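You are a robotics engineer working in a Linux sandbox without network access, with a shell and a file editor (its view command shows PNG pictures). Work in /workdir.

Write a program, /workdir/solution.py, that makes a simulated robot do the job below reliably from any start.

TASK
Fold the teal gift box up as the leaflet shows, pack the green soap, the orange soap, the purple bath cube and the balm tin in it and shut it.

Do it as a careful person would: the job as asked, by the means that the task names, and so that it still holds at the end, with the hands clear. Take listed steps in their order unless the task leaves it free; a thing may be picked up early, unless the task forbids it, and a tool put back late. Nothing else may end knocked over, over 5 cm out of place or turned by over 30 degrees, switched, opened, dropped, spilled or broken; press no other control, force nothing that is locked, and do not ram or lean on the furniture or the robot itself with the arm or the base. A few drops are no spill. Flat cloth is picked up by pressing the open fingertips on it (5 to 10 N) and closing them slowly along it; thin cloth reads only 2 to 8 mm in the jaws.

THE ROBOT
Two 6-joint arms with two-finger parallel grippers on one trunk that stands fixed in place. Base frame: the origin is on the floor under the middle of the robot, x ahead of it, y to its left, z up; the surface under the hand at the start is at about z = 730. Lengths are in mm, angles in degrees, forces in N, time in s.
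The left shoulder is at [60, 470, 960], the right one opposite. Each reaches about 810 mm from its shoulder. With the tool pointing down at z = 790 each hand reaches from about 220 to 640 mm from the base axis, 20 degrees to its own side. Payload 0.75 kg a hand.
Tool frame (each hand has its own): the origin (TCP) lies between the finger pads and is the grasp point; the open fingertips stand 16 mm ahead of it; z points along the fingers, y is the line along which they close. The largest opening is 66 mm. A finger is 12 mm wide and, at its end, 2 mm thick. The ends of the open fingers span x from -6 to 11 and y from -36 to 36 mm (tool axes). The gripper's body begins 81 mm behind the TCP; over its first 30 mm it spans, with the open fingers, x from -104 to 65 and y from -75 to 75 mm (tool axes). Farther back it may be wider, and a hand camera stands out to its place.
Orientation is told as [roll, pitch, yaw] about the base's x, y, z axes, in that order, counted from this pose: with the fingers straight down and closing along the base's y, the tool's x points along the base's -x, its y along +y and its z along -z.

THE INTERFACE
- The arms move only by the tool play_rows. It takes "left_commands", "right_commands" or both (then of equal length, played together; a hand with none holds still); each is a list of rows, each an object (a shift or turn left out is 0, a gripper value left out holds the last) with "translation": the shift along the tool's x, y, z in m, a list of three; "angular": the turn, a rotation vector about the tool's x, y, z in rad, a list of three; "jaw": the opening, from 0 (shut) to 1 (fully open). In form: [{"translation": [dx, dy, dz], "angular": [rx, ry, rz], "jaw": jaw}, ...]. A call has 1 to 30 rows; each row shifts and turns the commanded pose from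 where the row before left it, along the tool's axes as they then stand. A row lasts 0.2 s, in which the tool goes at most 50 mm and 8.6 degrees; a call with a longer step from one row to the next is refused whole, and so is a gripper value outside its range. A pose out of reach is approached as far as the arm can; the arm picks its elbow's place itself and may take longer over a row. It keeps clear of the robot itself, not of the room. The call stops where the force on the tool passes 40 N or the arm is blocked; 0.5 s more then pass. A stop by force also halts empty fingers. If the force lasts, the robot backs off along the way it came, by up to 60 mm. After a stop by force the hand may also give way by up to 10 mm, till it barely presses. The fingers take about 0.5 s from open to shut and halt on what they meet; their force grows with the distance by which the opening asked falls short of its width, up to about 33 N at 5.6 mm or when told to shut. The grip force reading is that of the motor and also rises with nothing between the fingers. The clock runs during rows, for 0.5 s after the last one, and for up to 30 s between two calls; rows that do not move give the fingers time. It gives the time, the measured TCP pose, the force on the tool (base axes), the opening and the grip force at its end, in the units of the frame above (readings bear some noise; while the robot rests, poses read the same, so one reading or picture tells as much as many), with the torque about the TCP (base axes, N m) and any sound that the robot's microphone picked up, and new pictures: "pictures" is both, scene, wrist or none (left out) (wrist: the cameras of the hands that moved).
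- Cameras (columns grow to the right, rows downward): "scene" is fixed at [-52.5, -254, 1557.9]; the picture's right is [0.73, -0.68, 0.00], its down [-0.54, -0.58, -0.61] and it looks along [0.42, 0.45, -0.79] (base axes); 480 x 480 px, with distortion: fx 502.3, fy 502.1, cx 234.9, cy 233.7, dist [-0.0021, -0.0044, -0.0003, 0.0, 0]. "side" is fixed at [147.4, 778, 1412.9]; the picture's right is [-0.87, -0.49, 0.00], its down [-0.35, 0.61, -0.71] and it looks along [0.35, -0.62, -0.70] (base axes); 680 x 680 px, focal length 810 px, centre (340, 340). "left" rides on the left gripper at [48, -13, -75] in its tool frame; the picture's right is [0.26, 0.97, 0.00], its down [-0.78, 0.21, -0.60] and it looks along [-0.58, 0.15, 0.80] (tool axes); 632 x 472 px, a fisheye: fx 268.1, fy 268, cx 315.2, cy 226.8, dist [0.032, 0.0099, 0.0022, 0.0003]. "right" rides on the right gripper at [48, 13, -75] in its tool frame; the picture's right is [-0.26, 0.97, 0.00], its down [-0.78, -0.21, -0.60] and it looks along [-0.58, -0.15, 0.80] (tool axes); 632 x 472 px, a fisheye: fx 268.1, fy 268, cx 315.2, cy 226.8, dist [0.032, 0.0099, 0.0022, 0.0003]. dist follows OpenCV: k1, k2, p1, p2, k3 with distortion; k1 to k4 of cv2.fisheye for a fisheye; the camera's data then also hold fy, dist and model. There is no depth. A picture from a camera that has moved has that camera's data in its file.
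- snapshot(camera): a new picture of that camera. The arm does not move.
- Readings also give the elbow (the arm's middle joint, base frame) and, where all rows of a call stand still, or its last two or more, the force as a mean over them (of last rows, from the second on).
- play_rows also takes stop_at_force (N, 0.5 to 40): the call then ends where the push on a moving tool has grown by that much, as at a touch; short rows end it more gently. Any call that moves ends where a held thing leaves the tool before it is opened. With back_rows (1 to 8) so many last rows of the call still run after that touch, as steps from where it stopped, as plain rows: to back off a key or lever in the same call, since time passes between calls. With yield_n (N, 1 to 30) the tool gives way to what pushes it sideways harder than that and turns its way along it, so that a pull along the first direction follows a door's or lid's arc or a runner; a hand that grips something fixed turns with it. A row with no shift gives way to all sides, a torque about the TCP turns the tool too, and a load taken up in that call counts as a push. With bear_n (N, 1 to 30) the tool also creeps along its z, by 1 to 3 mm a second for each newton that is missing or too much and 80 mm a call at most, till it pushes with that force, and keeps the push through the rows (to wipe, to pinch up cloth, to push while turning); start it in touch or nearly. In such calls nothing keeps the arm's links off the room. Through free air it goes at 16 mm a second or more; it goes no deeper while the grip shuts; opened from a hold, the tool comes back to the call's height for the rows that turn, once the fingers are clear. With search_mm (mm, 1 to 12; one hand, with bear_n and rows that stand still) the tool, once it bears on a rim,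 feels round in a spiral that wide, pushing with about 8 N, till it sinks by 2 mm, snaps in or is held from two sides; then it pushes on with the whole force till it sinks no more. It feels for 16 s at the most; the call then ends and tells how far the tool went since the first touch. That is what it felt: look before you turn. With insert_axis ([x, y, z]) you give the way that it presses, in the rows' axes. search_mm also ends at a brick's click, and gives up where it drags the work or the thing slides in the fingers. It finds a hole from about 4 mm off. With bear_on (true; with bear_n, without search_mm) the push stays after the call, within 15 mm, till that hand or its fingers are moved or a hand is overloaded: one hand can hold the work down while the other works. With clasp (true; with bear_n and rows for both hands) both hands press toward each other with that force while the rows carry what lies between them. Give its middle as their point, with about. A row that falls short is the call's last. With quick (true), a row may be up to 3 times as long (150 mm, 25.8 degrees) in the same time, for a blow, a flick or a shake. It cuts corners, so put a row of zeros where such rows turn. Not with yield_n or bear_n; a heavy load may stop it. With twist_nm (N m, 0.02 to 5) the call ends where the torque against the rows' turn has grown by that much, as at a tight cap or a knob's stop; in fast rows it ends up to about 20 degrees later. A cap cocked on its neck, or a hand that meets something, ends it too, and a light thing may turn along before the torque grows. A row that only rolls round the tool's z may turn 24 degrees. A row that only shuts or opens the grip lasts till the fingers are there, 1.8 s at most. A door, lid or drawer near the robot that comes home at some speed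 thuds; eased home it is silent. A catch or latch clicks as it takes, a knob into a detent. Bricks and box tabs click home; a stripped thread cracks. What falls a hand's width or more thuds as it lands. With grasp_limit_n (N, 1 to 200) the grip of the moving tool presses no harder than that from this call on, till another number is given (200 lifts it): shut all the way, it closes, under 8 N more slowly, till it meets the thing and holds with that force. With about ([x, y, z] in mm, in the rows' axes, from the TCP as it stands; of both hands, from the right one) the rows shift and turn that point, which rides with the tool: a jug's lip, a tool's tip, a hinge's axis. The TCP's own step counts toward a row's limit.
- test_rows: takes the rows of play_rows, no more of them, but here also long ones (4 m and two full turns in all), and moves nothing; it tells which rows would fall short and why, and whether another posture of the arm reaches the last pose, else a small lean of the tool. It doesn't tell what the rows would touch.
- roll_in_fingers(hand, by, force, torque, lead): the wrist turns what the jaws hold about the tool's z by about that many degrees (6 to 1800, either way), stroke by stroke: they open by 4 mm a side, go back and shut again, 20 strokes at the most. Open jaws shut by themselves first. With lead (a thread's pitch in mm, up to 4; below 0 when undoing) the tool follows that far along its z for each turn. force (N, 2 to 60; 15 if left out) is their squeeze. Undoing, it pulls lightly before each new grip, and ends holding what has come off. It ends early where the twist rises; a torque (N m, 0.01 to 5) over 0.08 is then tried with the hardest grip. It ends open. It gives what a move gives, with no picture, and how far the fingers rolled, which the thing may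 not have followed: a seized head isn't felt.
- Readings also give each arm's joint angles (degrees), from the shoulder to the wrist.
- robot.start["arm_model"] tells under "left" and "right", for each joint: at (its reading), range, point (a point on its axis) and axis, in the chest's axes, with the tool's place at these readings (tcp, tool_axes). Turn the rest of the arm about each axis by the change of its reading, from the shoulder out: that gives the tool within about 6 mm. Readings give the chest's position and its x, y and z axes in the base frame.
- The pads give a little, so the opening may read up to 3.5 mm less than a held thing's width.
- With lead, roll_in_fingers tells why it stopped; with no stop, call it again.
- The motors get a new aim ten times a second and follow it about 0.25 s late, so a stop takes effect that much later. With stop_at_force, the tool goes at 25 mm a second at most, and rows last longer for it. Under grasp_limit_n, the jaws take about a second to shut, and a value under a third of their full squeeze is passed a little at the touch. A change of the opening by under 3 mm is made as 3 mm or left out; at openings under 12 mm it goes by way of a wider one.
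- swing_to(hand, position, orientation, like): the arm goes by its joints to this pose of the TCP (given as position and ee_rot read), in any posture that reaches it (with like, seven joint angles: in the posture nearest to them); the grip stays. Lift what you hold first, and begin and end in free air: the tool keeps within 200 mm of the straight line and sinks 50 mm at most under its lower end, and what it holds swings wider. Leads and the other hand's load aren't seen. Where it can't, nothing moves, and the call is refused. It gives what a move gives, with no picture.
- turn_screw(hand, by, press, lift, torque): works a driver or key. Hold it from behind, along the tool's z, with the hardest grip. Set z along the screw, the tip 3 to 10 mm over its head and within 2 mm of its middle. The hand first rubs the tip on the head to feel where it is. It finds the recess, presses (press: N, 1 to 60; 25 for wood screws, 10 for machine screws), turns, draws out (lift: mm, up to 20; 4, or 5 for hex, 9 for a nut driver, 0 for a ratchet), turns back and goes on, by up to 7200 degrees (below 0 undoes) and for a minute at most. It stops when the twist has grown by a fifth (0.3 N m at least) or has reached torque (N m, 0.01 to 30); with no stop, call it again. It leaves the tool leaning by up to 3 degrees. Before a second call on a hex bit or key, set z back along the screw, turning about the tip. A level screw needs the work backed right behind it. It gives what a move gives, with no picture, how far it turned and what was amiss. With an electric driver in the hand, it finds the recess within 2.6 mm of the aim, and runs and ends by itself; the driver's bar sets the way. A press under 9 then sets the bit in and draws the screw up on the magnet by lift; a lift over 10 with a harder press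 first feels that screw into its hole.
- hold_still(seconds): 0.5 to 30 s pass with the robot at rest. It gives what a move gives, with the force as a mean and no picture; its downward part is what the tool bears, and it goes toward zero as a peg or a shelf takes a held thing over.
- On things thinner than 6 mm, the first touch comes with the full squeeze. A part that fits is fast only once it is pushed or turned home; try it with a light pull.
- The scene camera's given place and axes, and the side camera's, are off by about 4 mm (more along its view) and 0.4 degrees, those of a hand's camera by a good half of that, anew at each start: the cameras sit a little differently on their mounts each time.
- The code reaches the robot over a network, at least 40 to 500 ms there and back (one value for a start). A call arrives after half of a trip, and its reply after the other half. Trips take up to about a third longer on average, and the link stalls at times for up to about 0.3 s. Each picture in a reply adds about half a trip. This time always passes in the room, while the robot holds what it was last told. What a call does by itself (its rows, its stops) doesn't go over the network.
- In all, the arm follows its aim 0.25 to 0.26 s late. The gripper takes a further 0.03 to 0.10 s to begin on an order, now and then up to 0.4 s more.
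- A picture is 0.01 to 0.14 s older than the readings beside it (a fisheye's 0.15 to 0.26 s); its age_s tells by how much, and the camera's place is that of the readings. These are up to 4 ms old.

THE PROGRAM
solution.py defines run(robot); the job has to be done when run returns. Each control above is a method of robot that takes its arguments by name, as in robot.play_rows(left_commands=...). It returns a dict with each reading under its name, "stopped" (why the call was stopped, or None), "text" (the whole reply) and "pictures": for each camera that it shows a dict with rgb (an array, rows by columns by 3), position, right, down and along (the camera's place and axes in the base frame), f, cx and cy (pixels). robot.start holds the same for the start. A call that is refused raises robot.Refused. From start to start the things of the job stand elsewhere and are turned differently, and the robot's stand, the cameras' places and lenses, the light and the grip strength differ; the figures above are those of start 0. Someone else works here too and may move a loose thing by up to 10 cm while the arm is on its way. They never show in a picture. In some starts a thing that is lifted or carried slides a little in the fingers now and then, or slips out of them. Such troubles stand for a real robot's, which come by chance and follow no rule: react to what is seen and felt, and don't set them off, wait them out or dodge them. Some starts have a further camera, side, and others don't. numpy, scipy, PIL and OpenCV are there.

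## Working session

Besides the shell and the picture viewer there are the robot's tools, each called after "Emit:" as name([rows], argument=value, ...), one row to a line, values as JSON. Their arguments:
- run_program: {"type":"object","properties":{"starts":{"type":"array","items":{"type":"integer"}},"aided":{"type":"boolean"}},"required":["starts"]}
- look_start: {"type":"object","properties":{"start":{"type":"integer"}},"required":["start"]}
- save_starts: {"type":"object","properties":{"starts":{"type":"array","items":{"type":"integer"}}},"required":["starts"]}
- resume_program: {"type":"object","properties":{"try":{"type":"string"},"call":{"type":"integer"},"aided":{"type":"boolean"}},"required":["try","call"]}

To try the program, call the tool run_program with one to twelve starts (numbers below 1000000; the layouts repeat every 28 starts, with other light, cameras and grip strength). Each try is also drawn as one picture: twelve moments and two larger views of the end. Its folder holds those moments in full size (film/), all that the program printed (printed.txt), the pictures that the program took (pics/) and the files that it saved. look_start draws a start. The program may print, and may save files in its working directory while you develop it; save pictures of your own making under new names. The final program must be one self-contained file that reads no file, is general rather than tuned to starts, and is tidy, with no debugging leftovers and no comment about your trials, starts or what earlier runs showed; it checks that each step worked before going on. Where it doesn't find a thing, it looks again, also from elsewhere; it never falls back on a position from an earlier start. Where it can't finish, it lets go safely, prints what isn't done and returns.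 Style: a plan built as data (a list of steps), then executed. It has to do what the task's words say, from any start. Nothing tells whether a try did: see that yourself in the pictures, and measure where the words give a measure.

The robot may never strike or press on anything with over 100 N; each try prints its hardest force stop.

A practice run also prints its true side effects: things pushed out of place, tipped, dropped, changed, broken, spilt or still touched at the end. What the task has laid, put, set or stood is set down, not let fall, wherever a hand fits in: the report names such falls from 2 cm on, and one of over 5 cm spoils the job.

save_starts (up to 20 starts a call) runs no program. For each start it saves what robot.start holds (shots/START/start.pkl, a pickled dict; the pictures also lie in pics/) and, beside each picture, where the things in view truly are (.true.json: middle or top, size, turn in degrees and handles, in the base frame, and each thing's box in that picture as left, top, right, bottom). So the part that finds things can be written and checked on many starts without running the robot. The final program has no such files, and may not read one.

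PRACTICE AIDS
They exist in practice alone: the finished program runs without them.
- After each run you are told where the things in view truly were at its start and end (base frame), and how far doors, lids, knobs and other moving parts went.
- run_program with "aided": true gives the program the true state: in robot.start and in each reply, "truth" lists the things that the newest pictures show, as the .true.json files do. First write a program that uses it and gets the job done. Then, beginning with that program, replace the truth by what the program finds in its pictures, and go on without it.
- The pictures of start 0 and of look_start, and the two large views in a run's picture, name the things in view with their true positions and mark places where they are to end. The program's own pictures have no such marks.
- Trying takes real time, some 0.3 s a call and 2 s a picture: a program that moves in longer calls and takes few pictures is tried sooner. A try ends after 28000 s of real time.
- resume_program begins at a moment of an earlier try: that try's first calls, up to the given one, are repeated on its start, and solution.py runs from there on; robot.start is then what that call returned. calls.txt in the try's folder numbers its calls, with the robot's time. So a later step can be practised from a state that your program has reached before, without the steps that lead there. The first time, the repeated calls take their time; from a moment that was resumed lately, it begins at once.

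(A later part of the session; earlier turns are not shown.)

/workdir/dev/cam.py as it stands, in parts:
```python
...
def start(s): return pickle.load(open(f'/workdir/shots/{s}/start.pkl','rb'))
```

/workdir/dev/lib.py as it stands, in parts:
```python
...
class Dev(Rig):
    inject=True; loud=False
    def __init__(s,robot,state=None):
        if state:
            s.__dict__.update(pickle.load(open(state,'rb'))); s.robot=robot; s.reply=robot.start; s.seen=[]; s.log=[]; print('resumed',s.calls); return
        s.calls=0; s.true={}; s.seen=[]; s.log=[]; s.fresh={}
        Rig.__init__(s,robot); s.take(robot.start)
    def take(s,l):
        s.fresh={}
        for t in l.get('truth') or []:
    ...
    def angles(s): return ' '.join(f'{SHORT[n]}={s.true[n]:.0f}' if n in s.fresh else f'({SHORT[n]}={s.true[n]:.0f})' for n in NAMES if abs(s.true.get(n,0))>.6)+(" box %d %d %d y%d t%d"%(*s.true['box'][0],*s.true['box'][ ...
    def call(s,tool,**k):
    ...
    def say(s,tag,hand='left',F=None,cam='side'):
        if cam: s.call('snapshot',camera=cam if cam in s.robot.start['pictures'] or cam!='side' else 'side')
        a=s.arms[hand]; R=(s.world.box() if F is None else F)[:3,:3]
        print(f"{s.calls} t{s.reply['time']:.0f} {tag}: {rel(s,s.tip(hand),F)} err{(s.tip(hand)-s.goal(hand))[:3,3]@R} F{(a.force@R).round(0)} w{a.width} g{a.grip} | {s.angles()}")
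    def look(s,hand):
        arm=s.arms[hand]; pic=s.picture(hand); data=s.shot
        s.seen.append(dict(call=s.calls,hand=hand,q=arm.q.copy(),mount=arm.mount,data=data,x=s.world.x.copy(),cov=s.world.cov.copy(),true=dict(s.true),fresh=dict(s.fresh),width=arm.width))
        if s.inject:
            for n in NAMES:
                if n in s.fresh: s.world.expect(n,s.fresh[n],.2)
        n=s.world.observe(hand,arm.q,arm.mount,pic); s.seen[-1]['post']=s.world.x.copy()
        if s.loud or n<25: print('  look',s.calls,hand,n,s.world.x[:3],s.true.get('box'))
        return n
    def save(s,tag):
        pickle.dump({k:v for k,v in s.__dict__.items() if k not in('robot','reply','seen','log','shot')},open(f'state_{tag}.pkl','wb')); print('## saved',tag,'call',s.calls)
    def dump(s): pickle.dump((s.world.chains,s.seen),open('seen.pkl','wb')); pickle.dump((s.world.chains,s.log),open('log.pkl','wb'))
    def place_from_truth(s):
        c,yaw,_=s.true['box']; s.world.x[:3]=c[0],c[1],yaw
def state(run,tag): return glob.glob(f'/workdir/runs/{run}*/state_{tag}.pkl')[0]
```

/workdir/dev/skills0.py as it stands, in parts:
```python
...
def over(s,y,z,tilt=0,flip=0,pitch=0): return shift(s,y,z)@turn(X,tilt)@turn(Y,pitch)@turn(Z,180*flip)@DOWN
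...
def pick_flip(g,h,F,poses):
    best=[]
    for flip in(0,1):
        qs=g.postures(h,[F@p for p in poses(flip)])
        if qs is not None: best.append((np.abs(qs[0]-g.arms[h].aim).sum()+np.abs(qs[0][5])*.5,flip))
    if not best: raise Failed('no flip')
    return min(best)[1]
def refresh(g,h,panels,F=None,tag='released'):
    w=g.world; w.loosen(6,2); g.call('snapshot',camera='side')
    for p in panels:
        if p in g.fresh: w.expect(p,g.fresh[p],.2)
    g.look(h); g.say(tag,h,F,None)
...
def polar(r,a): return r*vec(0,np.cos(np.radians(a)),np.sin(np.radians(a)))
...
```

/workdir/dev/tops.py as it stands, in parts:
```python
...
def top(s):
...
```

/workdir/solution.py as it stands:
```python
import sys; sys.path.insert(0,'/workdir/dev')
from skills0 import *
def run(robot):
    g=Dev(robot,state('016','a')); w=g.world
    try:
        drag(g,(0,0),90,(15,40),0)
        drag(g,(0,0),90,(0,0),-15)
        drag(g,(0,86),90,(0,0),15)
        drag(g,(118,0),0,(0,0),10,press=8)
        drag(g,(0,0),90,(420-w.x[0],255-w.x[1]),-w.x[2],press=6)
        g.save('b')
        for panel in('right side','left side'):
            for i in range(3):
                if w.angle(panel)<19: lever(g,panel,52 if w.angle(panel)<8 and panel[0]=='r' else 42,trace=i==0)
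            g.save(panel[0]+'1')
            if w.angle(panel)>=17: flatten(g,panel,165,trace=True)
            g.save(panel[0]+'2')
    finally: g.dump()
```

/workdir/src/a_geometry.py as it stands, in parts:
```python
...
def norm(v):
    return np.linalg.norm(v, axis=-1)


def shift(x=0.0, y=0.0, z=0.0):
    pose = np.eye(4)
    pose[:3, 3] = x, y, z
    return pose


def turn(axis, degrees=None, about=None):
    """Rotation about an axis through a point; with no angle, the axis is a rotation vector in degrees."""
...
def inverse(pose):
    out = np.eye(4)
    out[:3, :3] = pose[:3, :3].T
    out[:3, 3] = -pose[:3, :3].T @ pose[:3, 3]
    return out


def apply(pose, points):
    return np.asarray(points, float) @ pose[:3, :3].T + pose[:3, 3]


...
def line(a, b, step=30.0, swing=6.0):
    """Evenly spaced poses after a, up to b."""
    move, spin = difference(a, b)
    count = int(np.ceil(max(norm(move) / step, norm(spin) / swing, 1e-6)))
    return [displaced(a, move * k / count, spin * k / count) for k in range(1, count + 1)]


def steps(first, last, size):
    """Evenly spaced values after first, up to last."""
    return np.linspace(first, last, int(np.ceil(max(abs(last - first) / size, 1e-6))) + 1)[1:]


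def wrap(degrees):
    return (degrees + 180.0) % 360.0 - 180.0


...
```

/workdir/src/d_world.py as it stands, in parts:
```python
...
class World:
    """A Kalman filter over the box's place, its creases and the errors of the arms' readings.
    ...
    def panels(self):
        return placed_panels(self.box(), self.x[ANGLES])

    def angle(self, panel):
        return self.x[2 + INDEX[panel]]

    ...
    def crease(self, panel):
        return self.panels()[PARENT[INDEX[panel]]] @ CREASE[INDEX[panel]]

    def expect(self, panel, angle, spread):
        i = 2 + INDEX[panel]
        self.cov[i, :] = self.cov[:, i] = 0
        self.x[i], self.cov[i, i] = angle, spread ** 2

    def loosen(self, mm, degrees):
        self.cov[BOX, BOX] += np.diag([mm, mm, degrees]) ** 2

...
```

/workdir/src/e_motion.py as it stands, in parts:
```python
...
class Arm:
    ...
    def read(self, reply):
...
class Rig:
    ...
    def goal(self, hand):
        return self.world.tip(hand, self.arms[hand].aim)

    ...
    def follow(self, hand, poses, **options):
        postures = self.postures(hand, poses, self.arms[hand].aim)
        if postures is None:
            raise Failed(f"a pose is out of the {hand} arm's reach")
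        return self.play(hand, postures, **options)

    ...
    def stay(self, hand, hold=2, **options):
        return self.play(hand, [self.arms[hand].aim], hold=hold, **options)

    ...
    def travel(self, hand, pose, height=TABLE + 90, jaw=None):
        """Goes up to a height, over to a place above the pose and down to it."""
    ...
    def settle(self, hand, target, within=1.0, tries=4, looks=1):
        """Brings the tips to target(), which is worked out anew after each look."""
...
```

View /tmp/m0.png

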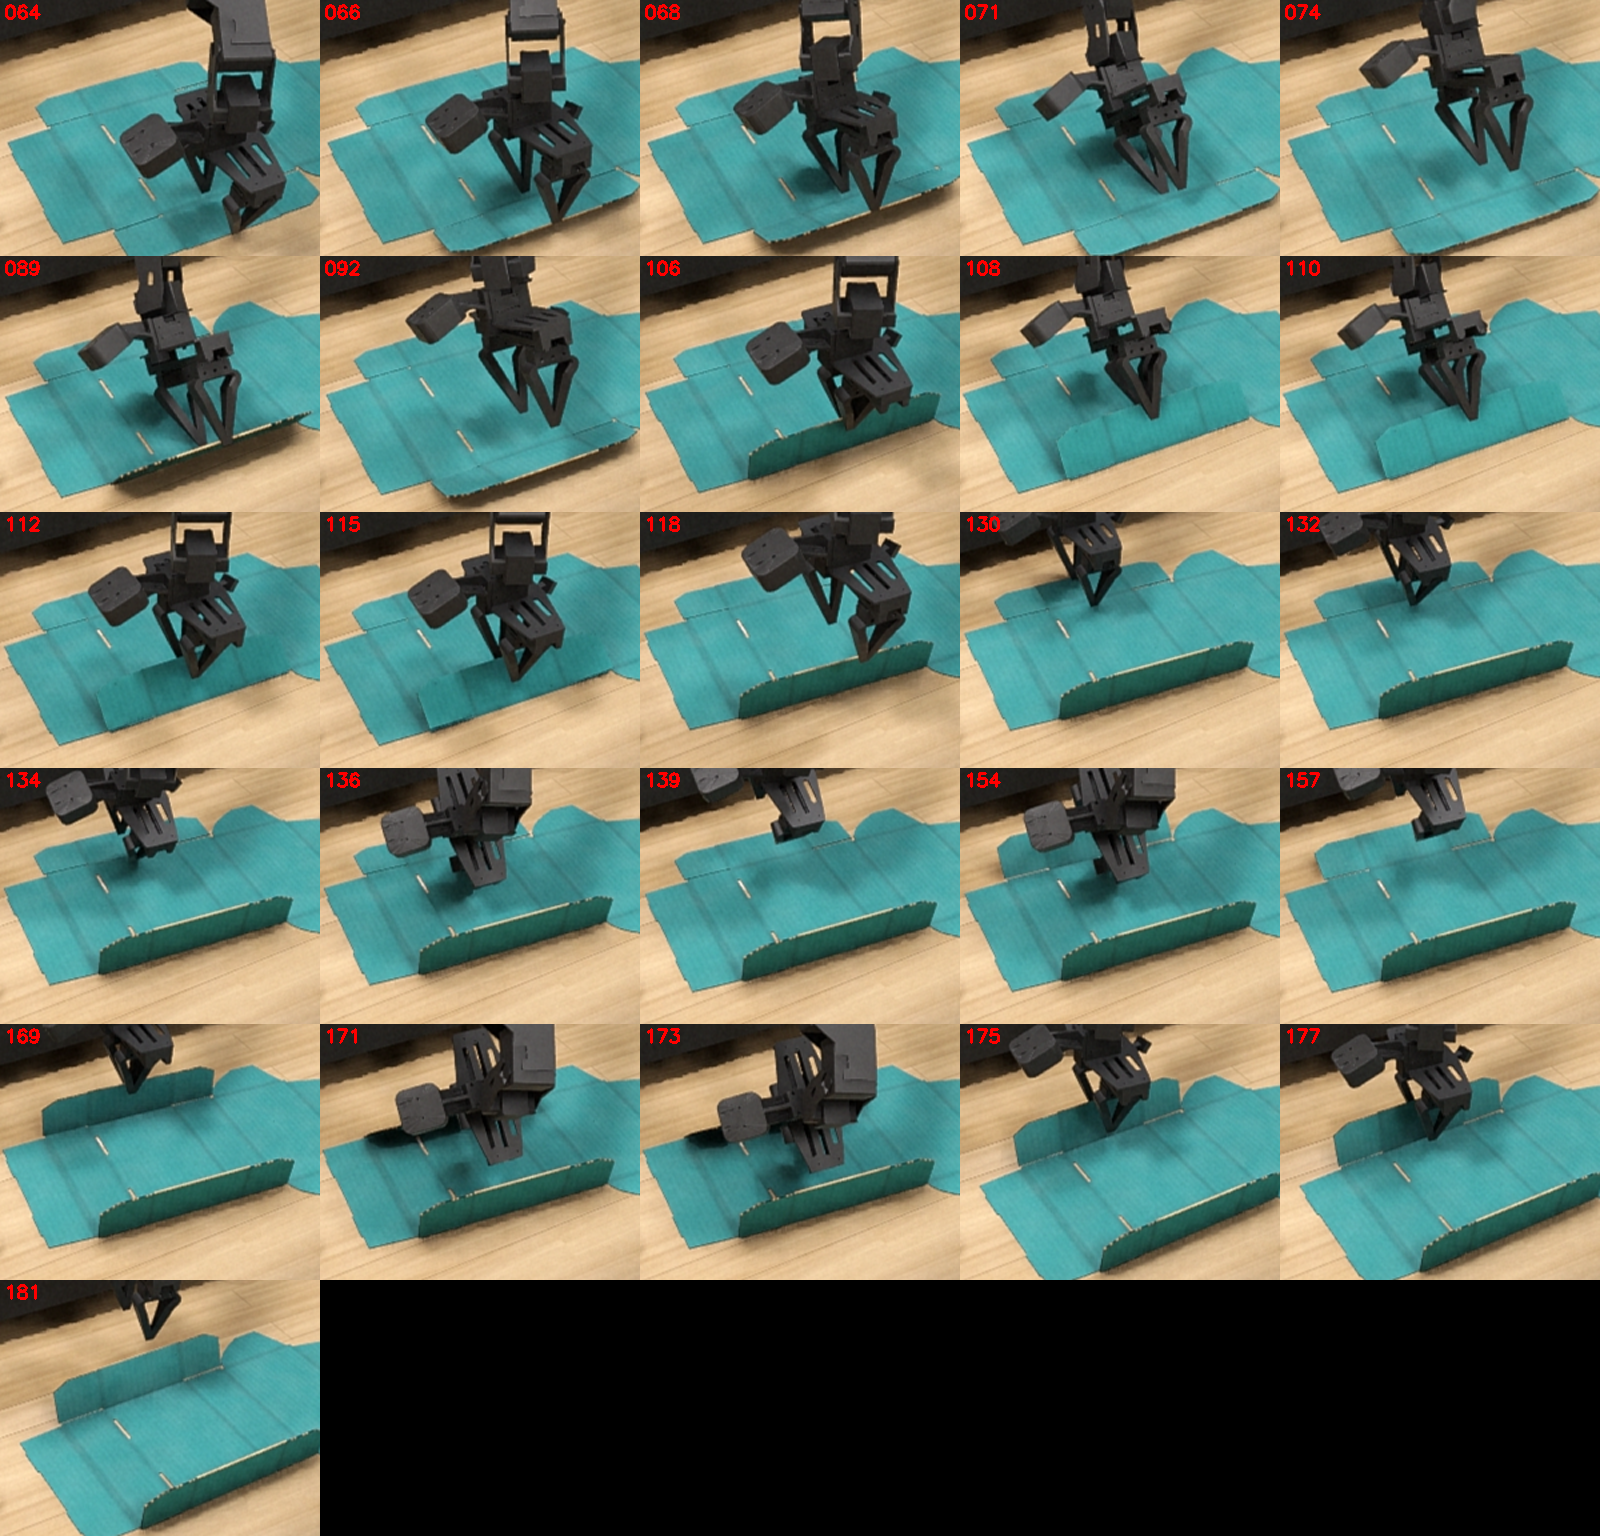

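```bash
cd /workdir && python3 -c "
import cv2,numpy as np
ims=[cv2.imread(f'runs/018_start19/pics/{n}_left.png')[::-1,::-1] for n in('093','119','158','182')]
cv2.imwrite('/tmp/m0.png',np.vstack([np.hstack(ims[:2]),np.hstack(ims[2:])]))"
```

```text
(no output)
```

View /tmp/m0.png

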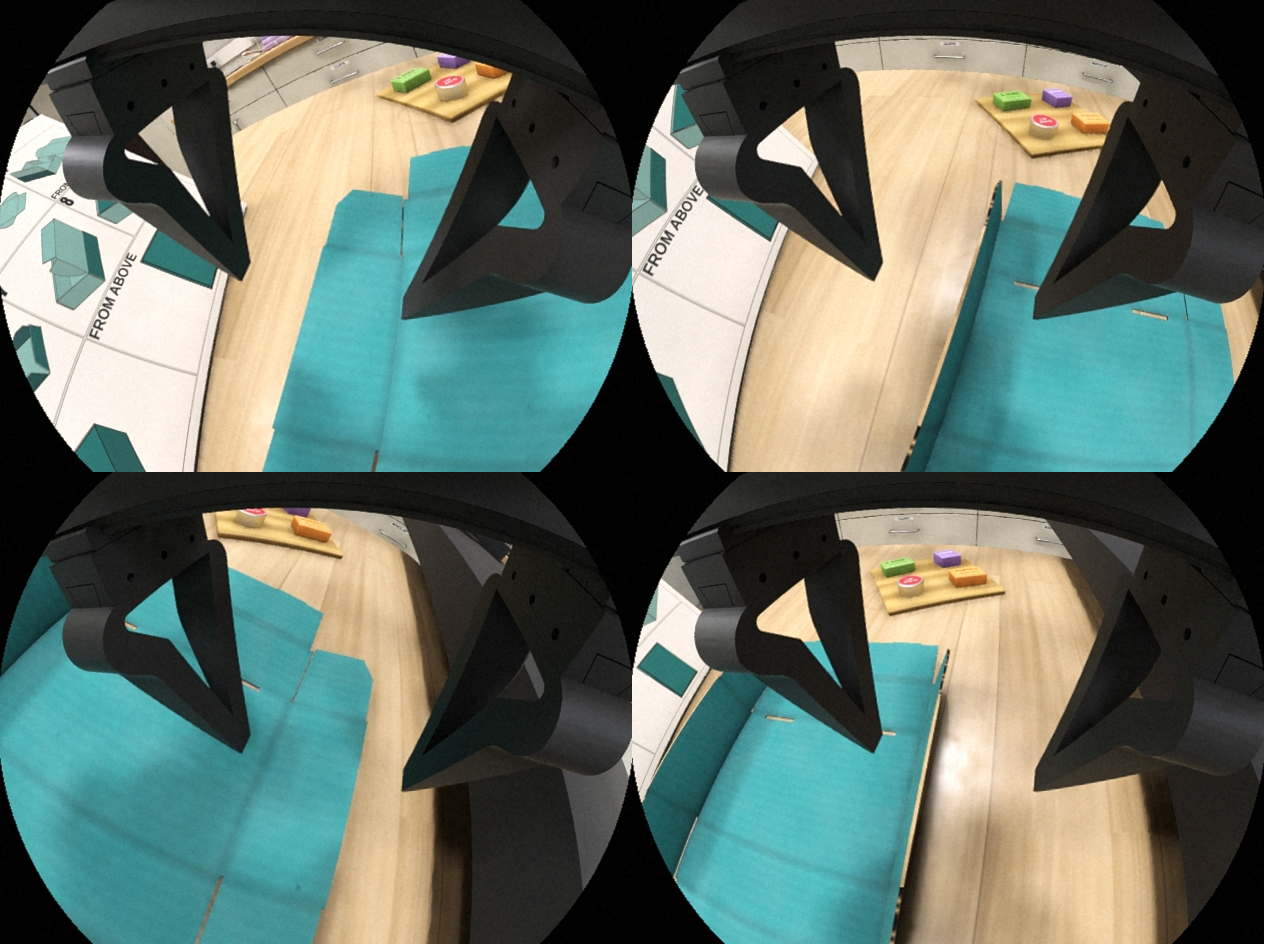

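```bash
cd /workdir && cat dev/cam.py dev/tops.py && cat > dev/t2.py <<'E'
from lib import *
from cam import truth,start
def board(n):
    import json
    for f in glob.glob(f'/workdir/shots/{n}/*.true.json')+glob.glob(f'/workdir/shots/{n}/pics/*.true.json'):
        d=json.load(open(f)); d=d if isinstance(d,list) else d.get('things',d)
        for t in d:
            if 'board' in t['name']: return t
for n in range(28):
    t=board(n); c=t['centre']; B=shift(c[0],c[1],0)@turn(Z,t['yaw'])
    cs=apply(B,[(85*a,85*b,0) for a in(-1,1) for b in(-1,1)]); top=cs[cs[:,1].argmax()]
    foot=np.array([(x,y,0) for x in np.linspace(-100,100,9) for y in(-150,-100,-50,0,60)]+[(x,y,0) for x in(-135,135) for y in(170,205)]+[(x,272,0) for x in(-72,72)],float)
    out=[]
    for yaw in(0,20,35):
        best=(1e9,)
        for x in range(300,480,10):
            for y in range(-50,330,5):
                T=shift(x,y,0)@turn(Z,yaw); p=apply(T,foot)
                if p[:,0].max()>580 or p[:45,0].min()<215 or p[:,0].min()<150: continue
                if (np.abs(apply(inverse(B),p)[:,:2]).max(1)<90).any() or y<c[1]: continue
                r=norm(apply(T,(0,-60,0))[:2]-(60,-470))
                if r<best[0]: best=(int(r),x,y)
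        out.append(best)
    print(n,c[:2],t['yaw'],'top corner',top[:2].round(0),out)
E
cd dev && python3 t2.py
```

```text
import numpy as np, cv2, json, glob, pickle
def project(c,P):
    P=np.asarray(P,float)
    A=np.array([c['right'],c['down'],c['along']],float)
    q=(P-np.asarray(c['position'],float))@A.T
    x,y,z=q[...,0],q[...,1],q[...,2]
    d=c.get('dist'); fy=c.get('fy',c['f'])
    if c.get('model')=='fisheye':
        r=np.hypot(x,y)+1e-9; t=np.arctan2(r,z); t2=t*t
        k=t*(1+t2*(d[0]+t2*(d[1]+t2*(d[2]+t2*d[3]))))/r
        u,v=x*k,y*k
    else:
        u,v=x/z,y/z
        if d is not None:
            r2=u*u+v*v; k=1+r2*(d[0]+r2*(d[1]+r2*d[4]))
            u,v=u*k+2*d[2]*u*v+d[3]*(r2+2*u*u), v*k+d[2]*(r2+2*v*v)+2*d[3]*u*v
    return np.stack([c['f']*u+c['cx'],fy*v+c['cy']],-1)
def truth(s):
    th={}
    for f in glob.glob(f'/workdir/shots/{s}/pics/*.true.json'):
        for t in json.load(open(f))['things']: th[t['name']]=t
    return th
def start(s): return pickle.load(open(f'/workdir/shots/{s}/start.pkl','rb'))
import sys; sys.path.insert(0,'/workdir/dev')
from cam import *
K=.3
xs=np.arange(900,50,-1/K); ys=np.arange(850,-450,-1/K)
P=np.stack(np.broadcast_arrays(xs[:,None],ys[None,:],730.),-1)
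def top(s):
    d=start(s); acc=[]
    for c in('scene','side','left','right'):
        cd=d['pictures'][c]; uv=project(cd,P).astype(np.float32)
        im=cv2.remap(cd['rgb'],uv[...,0],uv[...,1],cv2.INTER_LINEAR,borderValue=0); acc.append(im)
    out=acc[0].copy()
    for im in acc[1:]:
        m=(out.max(2)<75)&(im.max(2)>out.max(2)); out[m]=im[m]
    out=out[...,::-1].copy()
    for x in(200,400,600): cv2.line(out,(0,int((900-x)*K)),(out.shape[1],int((900-x)*K)),(255,0,0),1)
    for y in(0,300,600): cv2.line(out,(int((850-y)*K),0),(int((850-y)*K),out.shape[0]),(255,0,0),1)
    cv2.putText(out,str(s),(4,18),0,.6,(0,0,255),2); return out
a=int(sys.argv[1]); ims=[top(s%28) for s in range(a,a+16)]
cv2.imwrite(f'/tmp/tops{a}.png',np.vstack([np.hstack(ims[i:i+4]) for i in range(0,16,4)]))
0 [339.0, -107.0] 135.0 top corner [339.  13.] [(631, 320, 165), (669, 350, 180), (671, 410, 130)]
1 [355.0, -81.0] 74.0 top corner [297.  24.] [(644, 320, 180), (692, 350, 205), (701, 380, 185)]
2 [342.0, -120.0] 70.0 top corner [291. -11.] [(612, 320, 145), (656, 350, 165), (667, 380, 145)]
3 [439.0, -95.0] 82.0 top corner [367.   1.] [(626, 320, 160), (647, 350, 155), (701, 380, 185)]Traceback (most recent call last):
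  File "/workdir/dev/t2.py", line 10, in <module>
    t=board(n); c=t['centre']; B=shift(c[0],c[1],0)@turn(Z,t['yaw'])
                  ~^^^^^^^^^^
TypeError: 'NoneType' object is not subscriptable
```

```bash
cd /workdir/dev && sed -i "s/t=board(n); c=/t=board(n)\n    if t is None: print(n,'no board',[k for k in truth(n) if 'gift' not in k]); continue\n    c=/" t2.py && python3 t2.py | tail -24; python3 tops.py 0; python3 tops.py 14
```

```text
4 no board ['green soap', 'orange soap', 'purple bath cube', 'balm tin']
5 [412.0, -163.0] 103.0 top corner [476. -61.] [(559, 320, 85), (587, 350, 85), (634, 380, 105)]
6 no board ['green soap', 'orange soap', 'purple bath cube', 'balm tin']
7 [415.0, -291.0] 122.0 top corner [ 442. -174.] [(460, 320, -30), (481, 350, -45), (535, 380, -20)]
8 [411.0, -133.0] 163.0 top corner [355. -27.] [(594, 320, 125), (634, 350, 140), (671, 380, 150)]
9 [447.0, -203.0] 88.0 top corner [ 365. -115.] [(519, 320, 40), (549, 350, 40), (605, 380, 70)]
10 [422.0, -260.0] -39.0 top corner [ 409. -140.] [(493, 320, 10), (517, 350, 0), (573, 380, 30)]
11 no board ['green soap', 'orange soap', 'purple bath cube', 'balm tin']
12 [393.0, -245.0] -171.0 top corner [ 464. -148.] [(489, 320, 5), (525, 350, 10), (569, 380, 25)]
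13 [387.0, -61.0] -76.0 top corner [449.  42.] [(653, 320, 190), (678, 350, 190), (727, 380, 215)]
14 [412.0, -92.0] 14.0 top corner [474.  11.] [(621, 320, 155), (643, 350, 150), (693, 380, 175)]
15 [390.0, -130.0] 40.0 top corner [400. -10.] [(612, 320, 145), (634, 350, 140), (684, 380, 165)]
16 [451.0, -69.0] 66.0 top corner [408.  43.] [(658, 320, 195), (674, 350, 185), (727, 380, 215)]
17 [409.0, -141.0] -63.0 top corner [446. -27.] [(590, 320, 120), (604, 350, 105), (655, 380, 130)]
18 [379.0, -124.0] -116.0 top corner [340. -10.] [(612, 320, 145), (643, 350, 150), (676, 380, 155)]
19 [404.0, -73.0] -150.0 top corner [435.  43.] [(658, 320, 195), (669, 350, 180), (714, 380, 200)]
20 [328.0, -159.0] 152.0 top corner [293. -44.] [(585, 320, 115), (626, 350, 130), (625, 380, 95)]
21 [400.0, -162.0] 16.0 top corner [458. -57.] [(563, 320, 90), (587, 350, 85), (638, 380, 110)]
22 [304.0, -141.0] 69.0 top corner [255. -31.] [(590, 320, 120), (626, 350, 130), (619, 410, 65)]
23 [338.0, -229.0] -171.0 top corner [ 409. -132.] [(506, 320, 25), (545, 350, 35), (589, 380, 50)]
24 [456.0, -83.0] 84.0 top corner [380.  10.] [(631, 320, 165), (661, 350, 170), (714, 380, 200)]
25 [417.0, -29.0] 63.0 top corner [380.  85.] [(695, 320, 235), (727, 360, 240), (776, 380, 270)]
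26 no board ['green soap', 'orange soap', 'purple bath cube', 'balm tin']
27 [413.0, -260.0] 87.0 top corner [ 333. -171.] [(472, 320, -15), (521, 350, 5), (561, 380, 15)]
```

View /tmp/tops0.png

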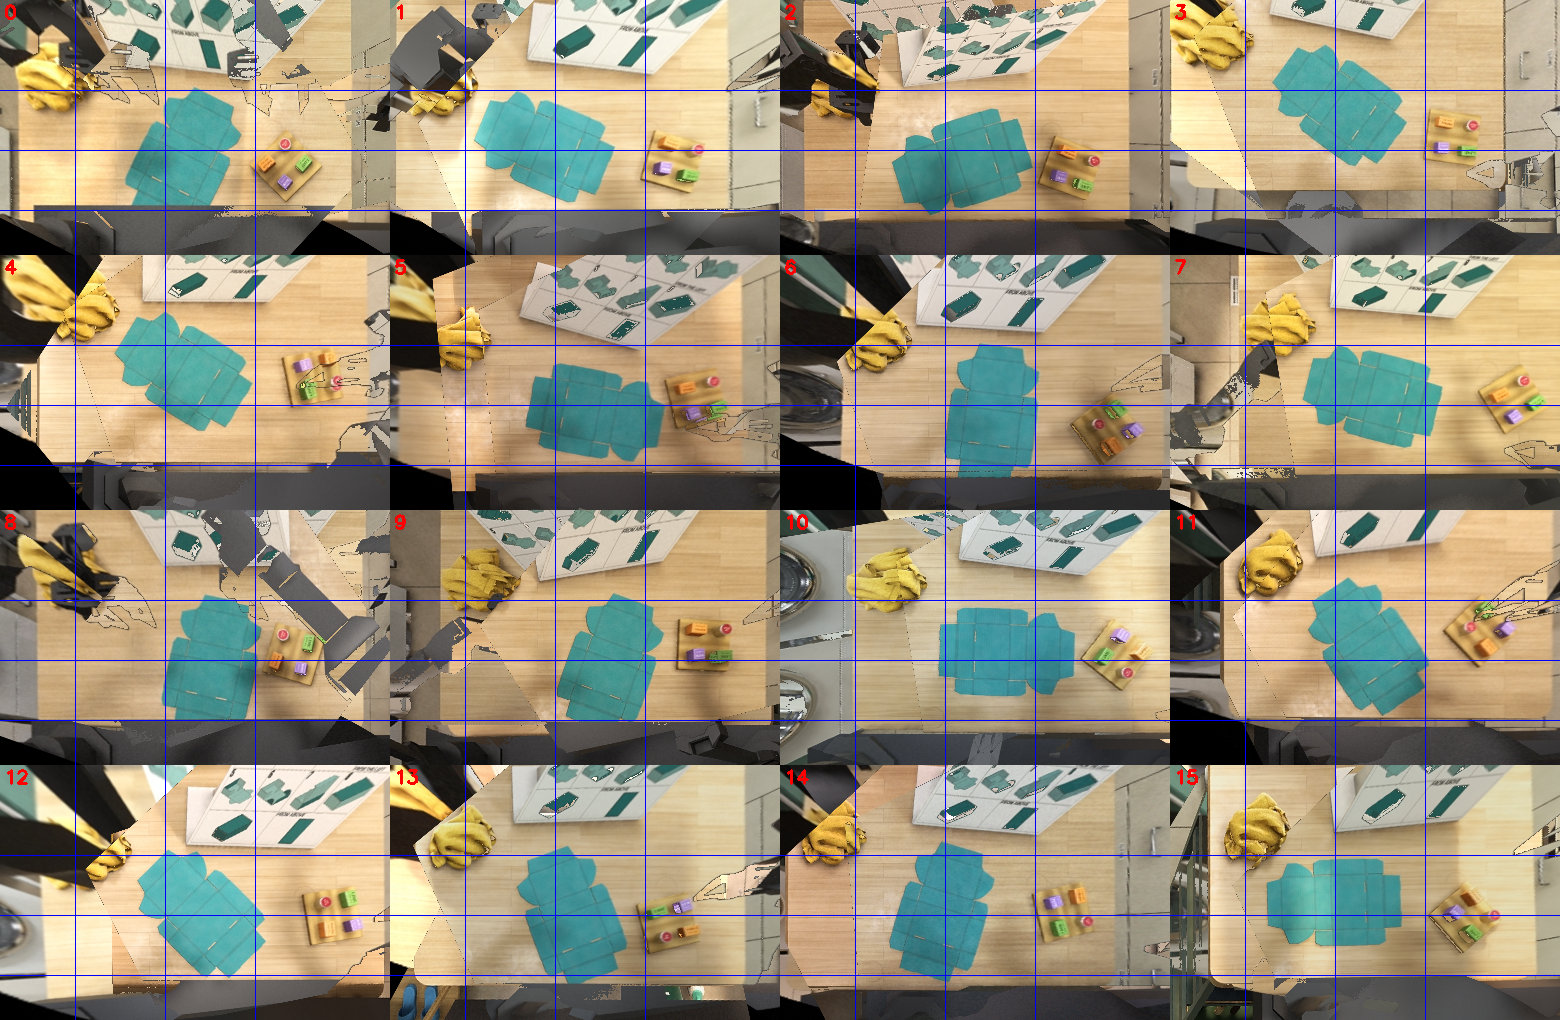

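```bash
cd /workdir && cat dev/mock.py && python3 - <<'E'
import sys; sys.path.insert(0,'dev')
from cam import start
d=start(19); m=d['arm_model']['right']
for k in m: print(k,m[k])
E
```

```text
"""kinematic stand-in for crash tests: python3 dev/mock.py START"""
import sys,os,runpy,json; sys.path.insert(0,'/workdir/dev')
import lib
from lib import *
from cam import start, truth
class Mock:
    class Refused(Exception): pass
    def __init__(s,n):
        s.start=start(n); s.start['truth']=list(truth(n).values()); s.t=0
        s.arm={h:Arm(h,s.start) for h in HANDS}; s.T={h:a.reading@inverse(TIP) for h,a in s.arm.items()}; s.q={h:a.q for h,a in s.arm.items()}; s.w={h:66. for h in HANDS}
    def reply(s):
        l={'stopped':None,'time':s.t,'text':'','pictures':{}}
        for h in HANDS:
            T=s.T[h]; q=np.zeros(7); q[JOINTS]=s.q[h]
            l.update({h+'_position':T[:3,3],h+'_ee_rot':Rotation.from_matrix(T[:3,:3]@DOWN[:3,:3]).as_euler('xyz',degrees=True),h+'_joint angles':q,h+'_width':s.w[h],h+'_grip_force':0,h+'_torque':[0,0,0],h+'_contact_force':[0,0,0]})
        return l
    def play_rows(s,**k):
        for h in HANDS:
            rows=k.get(h+'_commands') or []; assert len(rows)<=30
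            for r in rows:
                t=np.array(r.get('translation',(0,0,0)))*1000; a=np.degrees(r.get('angular',(0,0,0))); assert norm(t)<=50 and norm(a)<=8.6
                s.T[h]=s.T[h]@shift(*t)@turn(a); s.q[h],e=s.arm[h].chain.solve(s.T[h]@TIP,s.q[h]); s.t+=.2
                if 'jaw' in r: s.w[h]=r['jaw']*66
        s.t+=.6; return s.reply()
    def hold_still(s,seconds): return s.reply()
    def snapshot(s,camera):
        d=dict(s.start['pictures'][camera])
        if camera in HANDS:
            C=s.T[camera]@TIP@s.arm[camera].given_mount; d.update(position=C[:3,3],right=C[:3,0],down=C[:3,1],along=C[:3,2])
        return {'pictures':{camera:d}}
if __name__=='__main__':
    sys.argv[2:]=[os.path.abspath(x) for x in sys.argv[2:]]; os.makedirs('/tmp/mock',exist_ok=True); os.chdir('/tmp/mock')
    time.sleep=lambda t:0; lib.World.observe=lambda *a,**k:100
    if len(sys.argv)>2:
        d=pickle.load(open(sys.argv[2],'rb')); m=Mock(int(sys.argv[1]))
        for h,a in d['arms'].items(): m.T[h]=a.command@inverse(TIP); m.q[h]=a.q
        m.start={**m.start,**m.reply(),'pictures':m.start['pictures']}
    else: m=Mock(int(sys.argv[1]))
    runpy.run_path('/workdir/solution.py')['run'](m)
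at [52.3, 18.78, 0.0, 74.06, 0.03, 87.97, 52.18]
range [[-175.0, 175.0], [-104.0, 70.0], [0.0, 0.0], [2.0, 178.0], [-175.0, 175.0], [-105.0, 126.0], [-175.0, 175.0]]
point [[60.0, -470.0, -48.0], [60.0, -470.0, 0.0], [60.0, -470.0, 0.0], [153.5, -349.0, 264.8], [275.7, -190.9, 254.9], [336.8, -111.9, 250.0], [335.8, -113.0, 145.2]]
axis [[0.0, 0.0, 1.0], [-0.7913, 0.6115, 0.0], [0.0, 0.0, 0.0], [-0.7913, 0.6115, 0.0], [0.6107, 0.7903, -0.0496], [-0.7913, 0.6115, 0.0005], [-0.0091, -0.0109, -0.9999]]
slides [False, False, False, False, False, False, False]
tcp [335.0, -114.1, 50.3]
tool_axes [[-1.0, -0.0013, 0.0083], [-0.0014, 0.9999, -0.0109], [-0.0083, -0.0109, -0.9999]]
```

```bash
cd /workdir && python3 - <<'E'
s=open('dev/lib.py').read()
s=s.replace("""                if n in s.fresh: s.world.expect(n,s.fresh[n],.2)
""","""                if n in s.fresh: s.world.expect(n,s.fresh[n],.2)
            if 'box' in s.fresh and s.offset is not None:
                d=s.truth_pose()+s.offset-s.world.x[:3]; d[2]=wrap(d[2])
                if norm(d[:2])>5 or abs(d[2])>2: s.world.x[:3]+=d; s.world.loosen(3,1.5)
""")
s=s.replace("""        if s.loud or n<25:""","""        if n>60 and 'box' in s.fresh:
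            d=s.world.x[:3]-s.truth_pose(); d[2]=wrap(d[2]); s.offset=d if s.offset is None else .5*(d+s.offset)
        if s.loud or n<25:""")
s=s.replace("inject=True; loud=False","""inject=True; loud=False; offset=None
    def truth_pose(s): c,yaw,_=s.true['box']; return vec(c[0],c[1],yaw)""")
open('dev/lib.py','w').write(s)
E
cat > dev/skills1.py <<'E'
from skills0 import *
R='right'
def tool(x,y,z,yaw=0,lx=0,ly=0): return shift(x,y,z)@turn((-ly,lx,0))@turn(Z,yaw)@DOWN
def recalibrate(g):
    g.world=w=World(g.world.chains); g.call('snapshot',camera='side'); g.place_from_truth()
    for n in NAMES[1:]: w.expect(n,g.true.get(n,0),.2)
    for p in(tool(0,0,170,90),tool(-30,0,130,0,0,-15),tool(10,40,130,-90,0,15)):
        g.travel(L,w.box()@p,height=TABLE+130); g.look(L)
def slide(g,to,at=(0,0),press=7,h=L):
    w=g.world
    for k in range(3):
        move=vec(*to,0)-w.box()[:3,3]*(1,1,0)
        if norm(move)<8: return
        P=tool(*at,.75,90); g.travel(h,w.box()@shift(z=70)@P,jaw=0,height=TABLE+100); T=w.box()@P
        g.move(h,shift(z=8)@T); g.move(h,T,step=4,push=(0,0,-press),hold=1); T0=g.tip(h)
        g.move(h,shift(*move*(1+4/norm(move)))@T,step=12,push=(0,0,-press),hold=1); d=g.tip(h)[:2,3]-T0[:2,3]
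        g.move(h,shift(z=12)@g.goal(h)); g.move(h,shift(z=130)@g.goal(h),jaw=OPEN); w.x[:2]+=d; w.loosen(6,3); g.look(h); print('slide',to,w.x[:3],g.angles())
def hold(g,h,P,press=15,above=30,height=TABLE+100):
    w=g.world; g.travel(h,w.box()@shift(z=above)@P,jaw=OPEN if above>25 and h==R else 0,height=height); g.look(h)
    g.move(h,w.box()@shift(z=8)@P,jaw=0,hold=1); g.move(h,w.box()@P,step=4,push=(0,0,-press),hold=2); g.say('hold',h,None,None)
def let_go(g,h,up=90):
    g.move(h,shift(z=4)@g.goal(h),step=2); g.move(h,shift(z=up)@g.goal(h))
def ear(g,panel,to=125,r=38,ly=20,trace=False):
    w=g.world; sx=1 if panel.startswith('right') else -1; sy=1 if 'back' in panel else -1
    side=panel.split()[0]+' side'; lean=45*np.cos(np.radians(w.angle(side)))
    def at(a,z=33):
        out=lean*np.interp(a,(-10,20,90,130),(1,.2,.6,1))
        return w.box()@tool(sx*(91+out-r*np.sin(np.radians(a))),sy*(57.2+r*np.cos(np.radians(a))),z,90,0,ly)
    g.travel(L,at(-32,85),jaw=0,height=TABLE+85); g.move(L,at(-32),step=20,hold=1)
    for a0,a1 in((-32,10),(10,50),(50,90),(90,to)) if trace else ((-32,to),):
        g.follow(L,[at(a) for a in steps(a0,a1,9)],hold=1); g.say(f'{panel} {a1}',L)
    g.follow(L,[at(a) for a in steps(to,to-25,12)]+[at(to-25,55),at(to-25,85)])
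def bend_inner(g,alpha=42,psi=143,s=0):
    w=g.world; F=w.crease('front wall'); I=lambda:w.panels()[INDEX['inner wall']]
    E=apply(inverse(F)@I(),(0,-171.5,0)); th=sum(w.angle(p) for p in('front wall','wall top','inner wall'))
    ye,ze=E[1:]; z0=max(3,ze-22); yi=ye-(ze-z0)/np.tan(np.radians(th)); lo,hi=yi-7,ye+7; op=hi-lo; mid=(lo+hi)/2; depth=ze-z0
    flip=pick_flip(g,L,F,lambda f:[over(s,50,40,a,f) for a in(0,25,50)])
    g.travel(L,F@over(s,mid,ze+25,0,flip),jaw=op); g.look(L)
    g.settle(L,lambda:w.crease('front wall')@over(s,mid,z0,0,flip),within=2); F=w.crease('front wall'); path=[];jaws=[]
    def point(p,r):
        a=np.interp(p,(th,90,psi),(w.angle('front wall'),alpha*.55,alpha)); return polar(53.9,a)+polar(4.9,(a+p)/2)+polar(r,p)
    for a in steps(th,85,6):
        e=point(a,53); gap=depth/np.tan(np.radians(a)); path.append(F@over(s,e[1]-gap/2,e[2]-depth,0,flip)); jaws.append(max(0,gap-3))
    g.follow(L,[F@over(s,(ye+yi)/2,z0,0,flip)],jaw=max(0,ye-yi-3),hold=1,grasp_limit_n=200)
    P=lambda p:F@over(s,*point(p,52-depth)[1:],p-90,flip)
    g.follow(L,path+[P(90)]*2,jaw=jaws+[0,0]); g.say('pinched',L,F)
    g.follow(L,[P(p) for p in steps(90,psi,5)],push=(0,0,-2)); g.say('bent',L,F)
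    g.follow(L,[P(p) for p in steps(psi,90,8)]); g.stay(L,jaw=40,hold=1); g.move(L,shift(z=70)@g.goal(L),jaw=OPEN)
    refresh(g,L,['front wall','wall top','inner wall'],F)
def roll_front(g,s=-25,op=28,pitch=30):
    w=g.world; a0=w.angle('front wall')
    def at(u,z,roll,wd=op):
        T=tool(s,u-59.6,z,0,-np.sqrt(max(pitch**2-roll**2,0)),-roll); return w.box()@T@shift(0,-wd/2,0)
    apex=lambda a:(-54*np.cos(np.radians(a)),54*np.sin(np.radians(a)))
    u0,z0=apex(a0); z0=max(z0-4,15)
    g.travel(R,at(u0-32,90,15),jaw=op,height=TABLE+110); g.look(R); g.settle(R,lambda:at(u0-32,z0,15),within=2.5)
    g.say('before',R)
    Fy=w.box()[:3,1]
    path=[at(apex(a)[0]-3,max(z0,apex(a)[1]-8),15) for a in steps(a0,90,8)]
    g.follow(R,line(g.goal(R),path[0],8)+path[1:4],push=1.5*Fy); g.say('half',R)
    g.follow(R,path[4:],push=3*Fy); g.say('up',R)
    g.follow(R,[at(u,z,15) for u,z in((-2,52),(0,58),(6,61),(12,61),(18,60),(op-3,58))],push=3*Fy-2*Z); g.say('over',R)
    g.follow(R,[at(op-4,z,r) for z,r in((54,13),(50,11),(46,9),(42,7))],push=1.5*Fy-4*Z); g.say('down1',R)
    g.follow(R,[at(op-5,z,r) for z,r in((37,5),(32,3),(27,1),(22,0))],push=-3*Z); g.say('down2',R)
    ws=steps(op,5,4)
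    g.follow(R,[at(x/2+2.5,22,0,x) for x in ws],jaw=list(ws[:-1])+[0],hold=2); g.say('closed',R)
E
cat > solution.py <<'E'
import sys; sys.path.insert(0,'/workdir/dev')
from skills1 import *
def run(robot):
    g=Dev(robot,state('018','l2')); w=g.world
    try:
        recalibrate(g); w=g.world
        slide(g,(385,240))
        g.travel(L,w.box()@tool(0,100,170,90))
        for p in(tool(0,-260,170,90,-10,-20),tool(-60,-250,120,45,-10,-25),tool(-40,-220,100,0,-15,-25)):
            g.travel(R,w.box()@p,height=TABLE+150); g.loud=True; g.look(R)
        g.loud=False
        hold(g,R,tool(-55,-160,.75,0,-12,-30)); g.save('c')
        ear(g,'right back ear',trace=True); ear(g,'right front ear',trace=True); ear(g,'left back ear'); ear(g,'left front ear',trace=True)
        g.travel(L,w.box()@tool(0,60,150,-90),jaw=OPEN); refresh(g,L,[])
        let_go(g,R); g.travel(R,tool(330,-170,900,0),jaw=OPEN); g.save('d')
    finally: g.dump()
E
python3 dev/mock.py 19 runs/018_start19/state_l2.pkl | cut -c1-150 | tail -30
```

```text
resumed 151
slide (385, 240) [386.  236.3   1. ] (rs=82) (ls=73) (lfe=-1) (lbe=-1) box 444 270 731 y1 t0
  look 169 right 100 [386.  236.3   1. ] ([444.0, 270.0, 731.0], 1.0, 0)
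  look 171 right 100 [386.  236.3   1. ] ([444.0, 270.0, 731.0], 1.0, 0)
  look 173 right 100 [386.  236.3   1. ] ([444.0, 270.0, 731.0], 1.0, 0)
177 t46 hold: [ -65.5 -175.9  -28.9] [26.5 -9.6 -1.8] err[-10.5 -15.9 -29.7] F[0. 0. 0.] w0.0 g0.0 | (rs=82) (ls=73) (lfe=-1) (lbe=-1) box 444 270 731
## saved c call 177
181 t52 right back ear 10: [88.8 91.7 38.3] [-0.8 20.2 89.6] err[ 1.3 -3.   5.3] F[0. 0. 0.] w0.0 g0.0 | (rs=82) (ls=73) (lfe=-1) (lbe=-1) box 444 270
183 t53 right back ear 50: [65.5 78.8 38.1] [-0.7 20.2 89.9] err[ 1.1 -2.8  5.1] F[0. 0. 0.] w0.0 g0.0 | (rs=82) (ls=73) (lfe=-1) (lbe=-1) box 444 270
185 t55 right back ear 90: [57.3 54.6 31.6] [ 0.  20.  90.1] err[ 0.3 -2.6 -1.4] F[0. 0. 0.] w0.0 g0.0 | (rs=82) (ls=73) (lfe=-1) (lbe=-1) box 444 270
187 t57 right back ear 125: [65.1 32.9 31.5] [ 0.3 20.  90. ] err[-1.1 -2.5 -1.5] F[0. 0. 0.] w0.0 g0.0 | (rs=82) (ls=73) (lfe=-1) (lbe=-1) box 444 27
192 t64 right front ear 10: [ 87.8 -97.6  39.6] [-0.7 20.5 89.7] err[ 0.3 -3.   6.6] F[0. 0. 0.] w0.0 g0.0 | (rs=82) (ls=73) (lfe=-1) (lbe=-1) box 444
194 t66 right front ear 50: [ 66.  -82.9  39.3] [-0.7 20.5 89.9] err[ 1.6 -1.3  6.3] F[0. 0. 0.] w0.0 g0.0 | (rs=82) (ls=73) (lfe=-1) (lbe=-1) box 444
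196 t67 right front ear 90: [ 58.7 -58.4  39. ] [-0.7 20.4 89.9] err[ 1.7 -1.2  6. ] F[0. 0. 0.] w0.0 g0.0 | (rs=82) (ls=73) (lfe=-1) (lbe=-1) box 444
198 t69 right front ear 125: [ 67.2 -36.5  34.6] [-0.1 20.2 90. ] err[ 1.  -1.1  1.6] F[0. 0. 0.] w0.0 g0.0 | (rs=82) (ls=73) (lfe=-1) (lbe=-1) box 44
203 t79 left back ear 125: [-71.9  34.   35.8] [-0.4 20.2 90. ] err[ 0.4 -1.4  2.8] F[0. 0. 0.] w0.0 g0.0 | (rs=82) (ls=73) (lfe=-1) (lbe=-1) box 444 
208 t86 left front ear 10: [-90.6 -94.6  31.7] [ 0.2 19.9 89.9] err[-0.1 -0.  -1.3] F[0. 0. 0.] w0.0 g0.0 | (rs=82) (ls=73) (lfe=-1) (lbe=-1) box 444 
210 t88 left front ear 50: [-67.7 -81.2  32.9] [ 0.3 20.  90.1] err[-0.9  0.4 -0.1] F[0. 0. 0.] w0.0 g0.0 | (rs=82) (ls=73) (lfe=-1) (lbe=-1) box 444 
212 t90 left front ear 90: [-59.8 -57.7  36.8] [-0.5 20.4 90. ] err[ 1.  -0.5  3.8] F[0. 0. 0.] w0.0 g0.0 | (rs=82) (ls=73) (lfe=-1) (lbe=-1) box 444 
214 t92 left front ear 125: [-71.3 -35.8  36.6] [-0.5 20.4 90. ] err[ 1.  -0.4  3.6] F[0. 0. 0.] w0.0 g0.0 | (rs=82) (ls=73) (lfe=-1) (lbe=-1) box 444
218 t99 released: [  1.4  59.7 155.2] [  0.6  -0.3 -90.1] err[ 1.5 -0.3  5.2] F[0. 0. 0.] w66.0 g0.0 | (rs=82) (ls=73) (lfe=-1) (lbe=-1) box 444 270 7
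## saved d call 221
```

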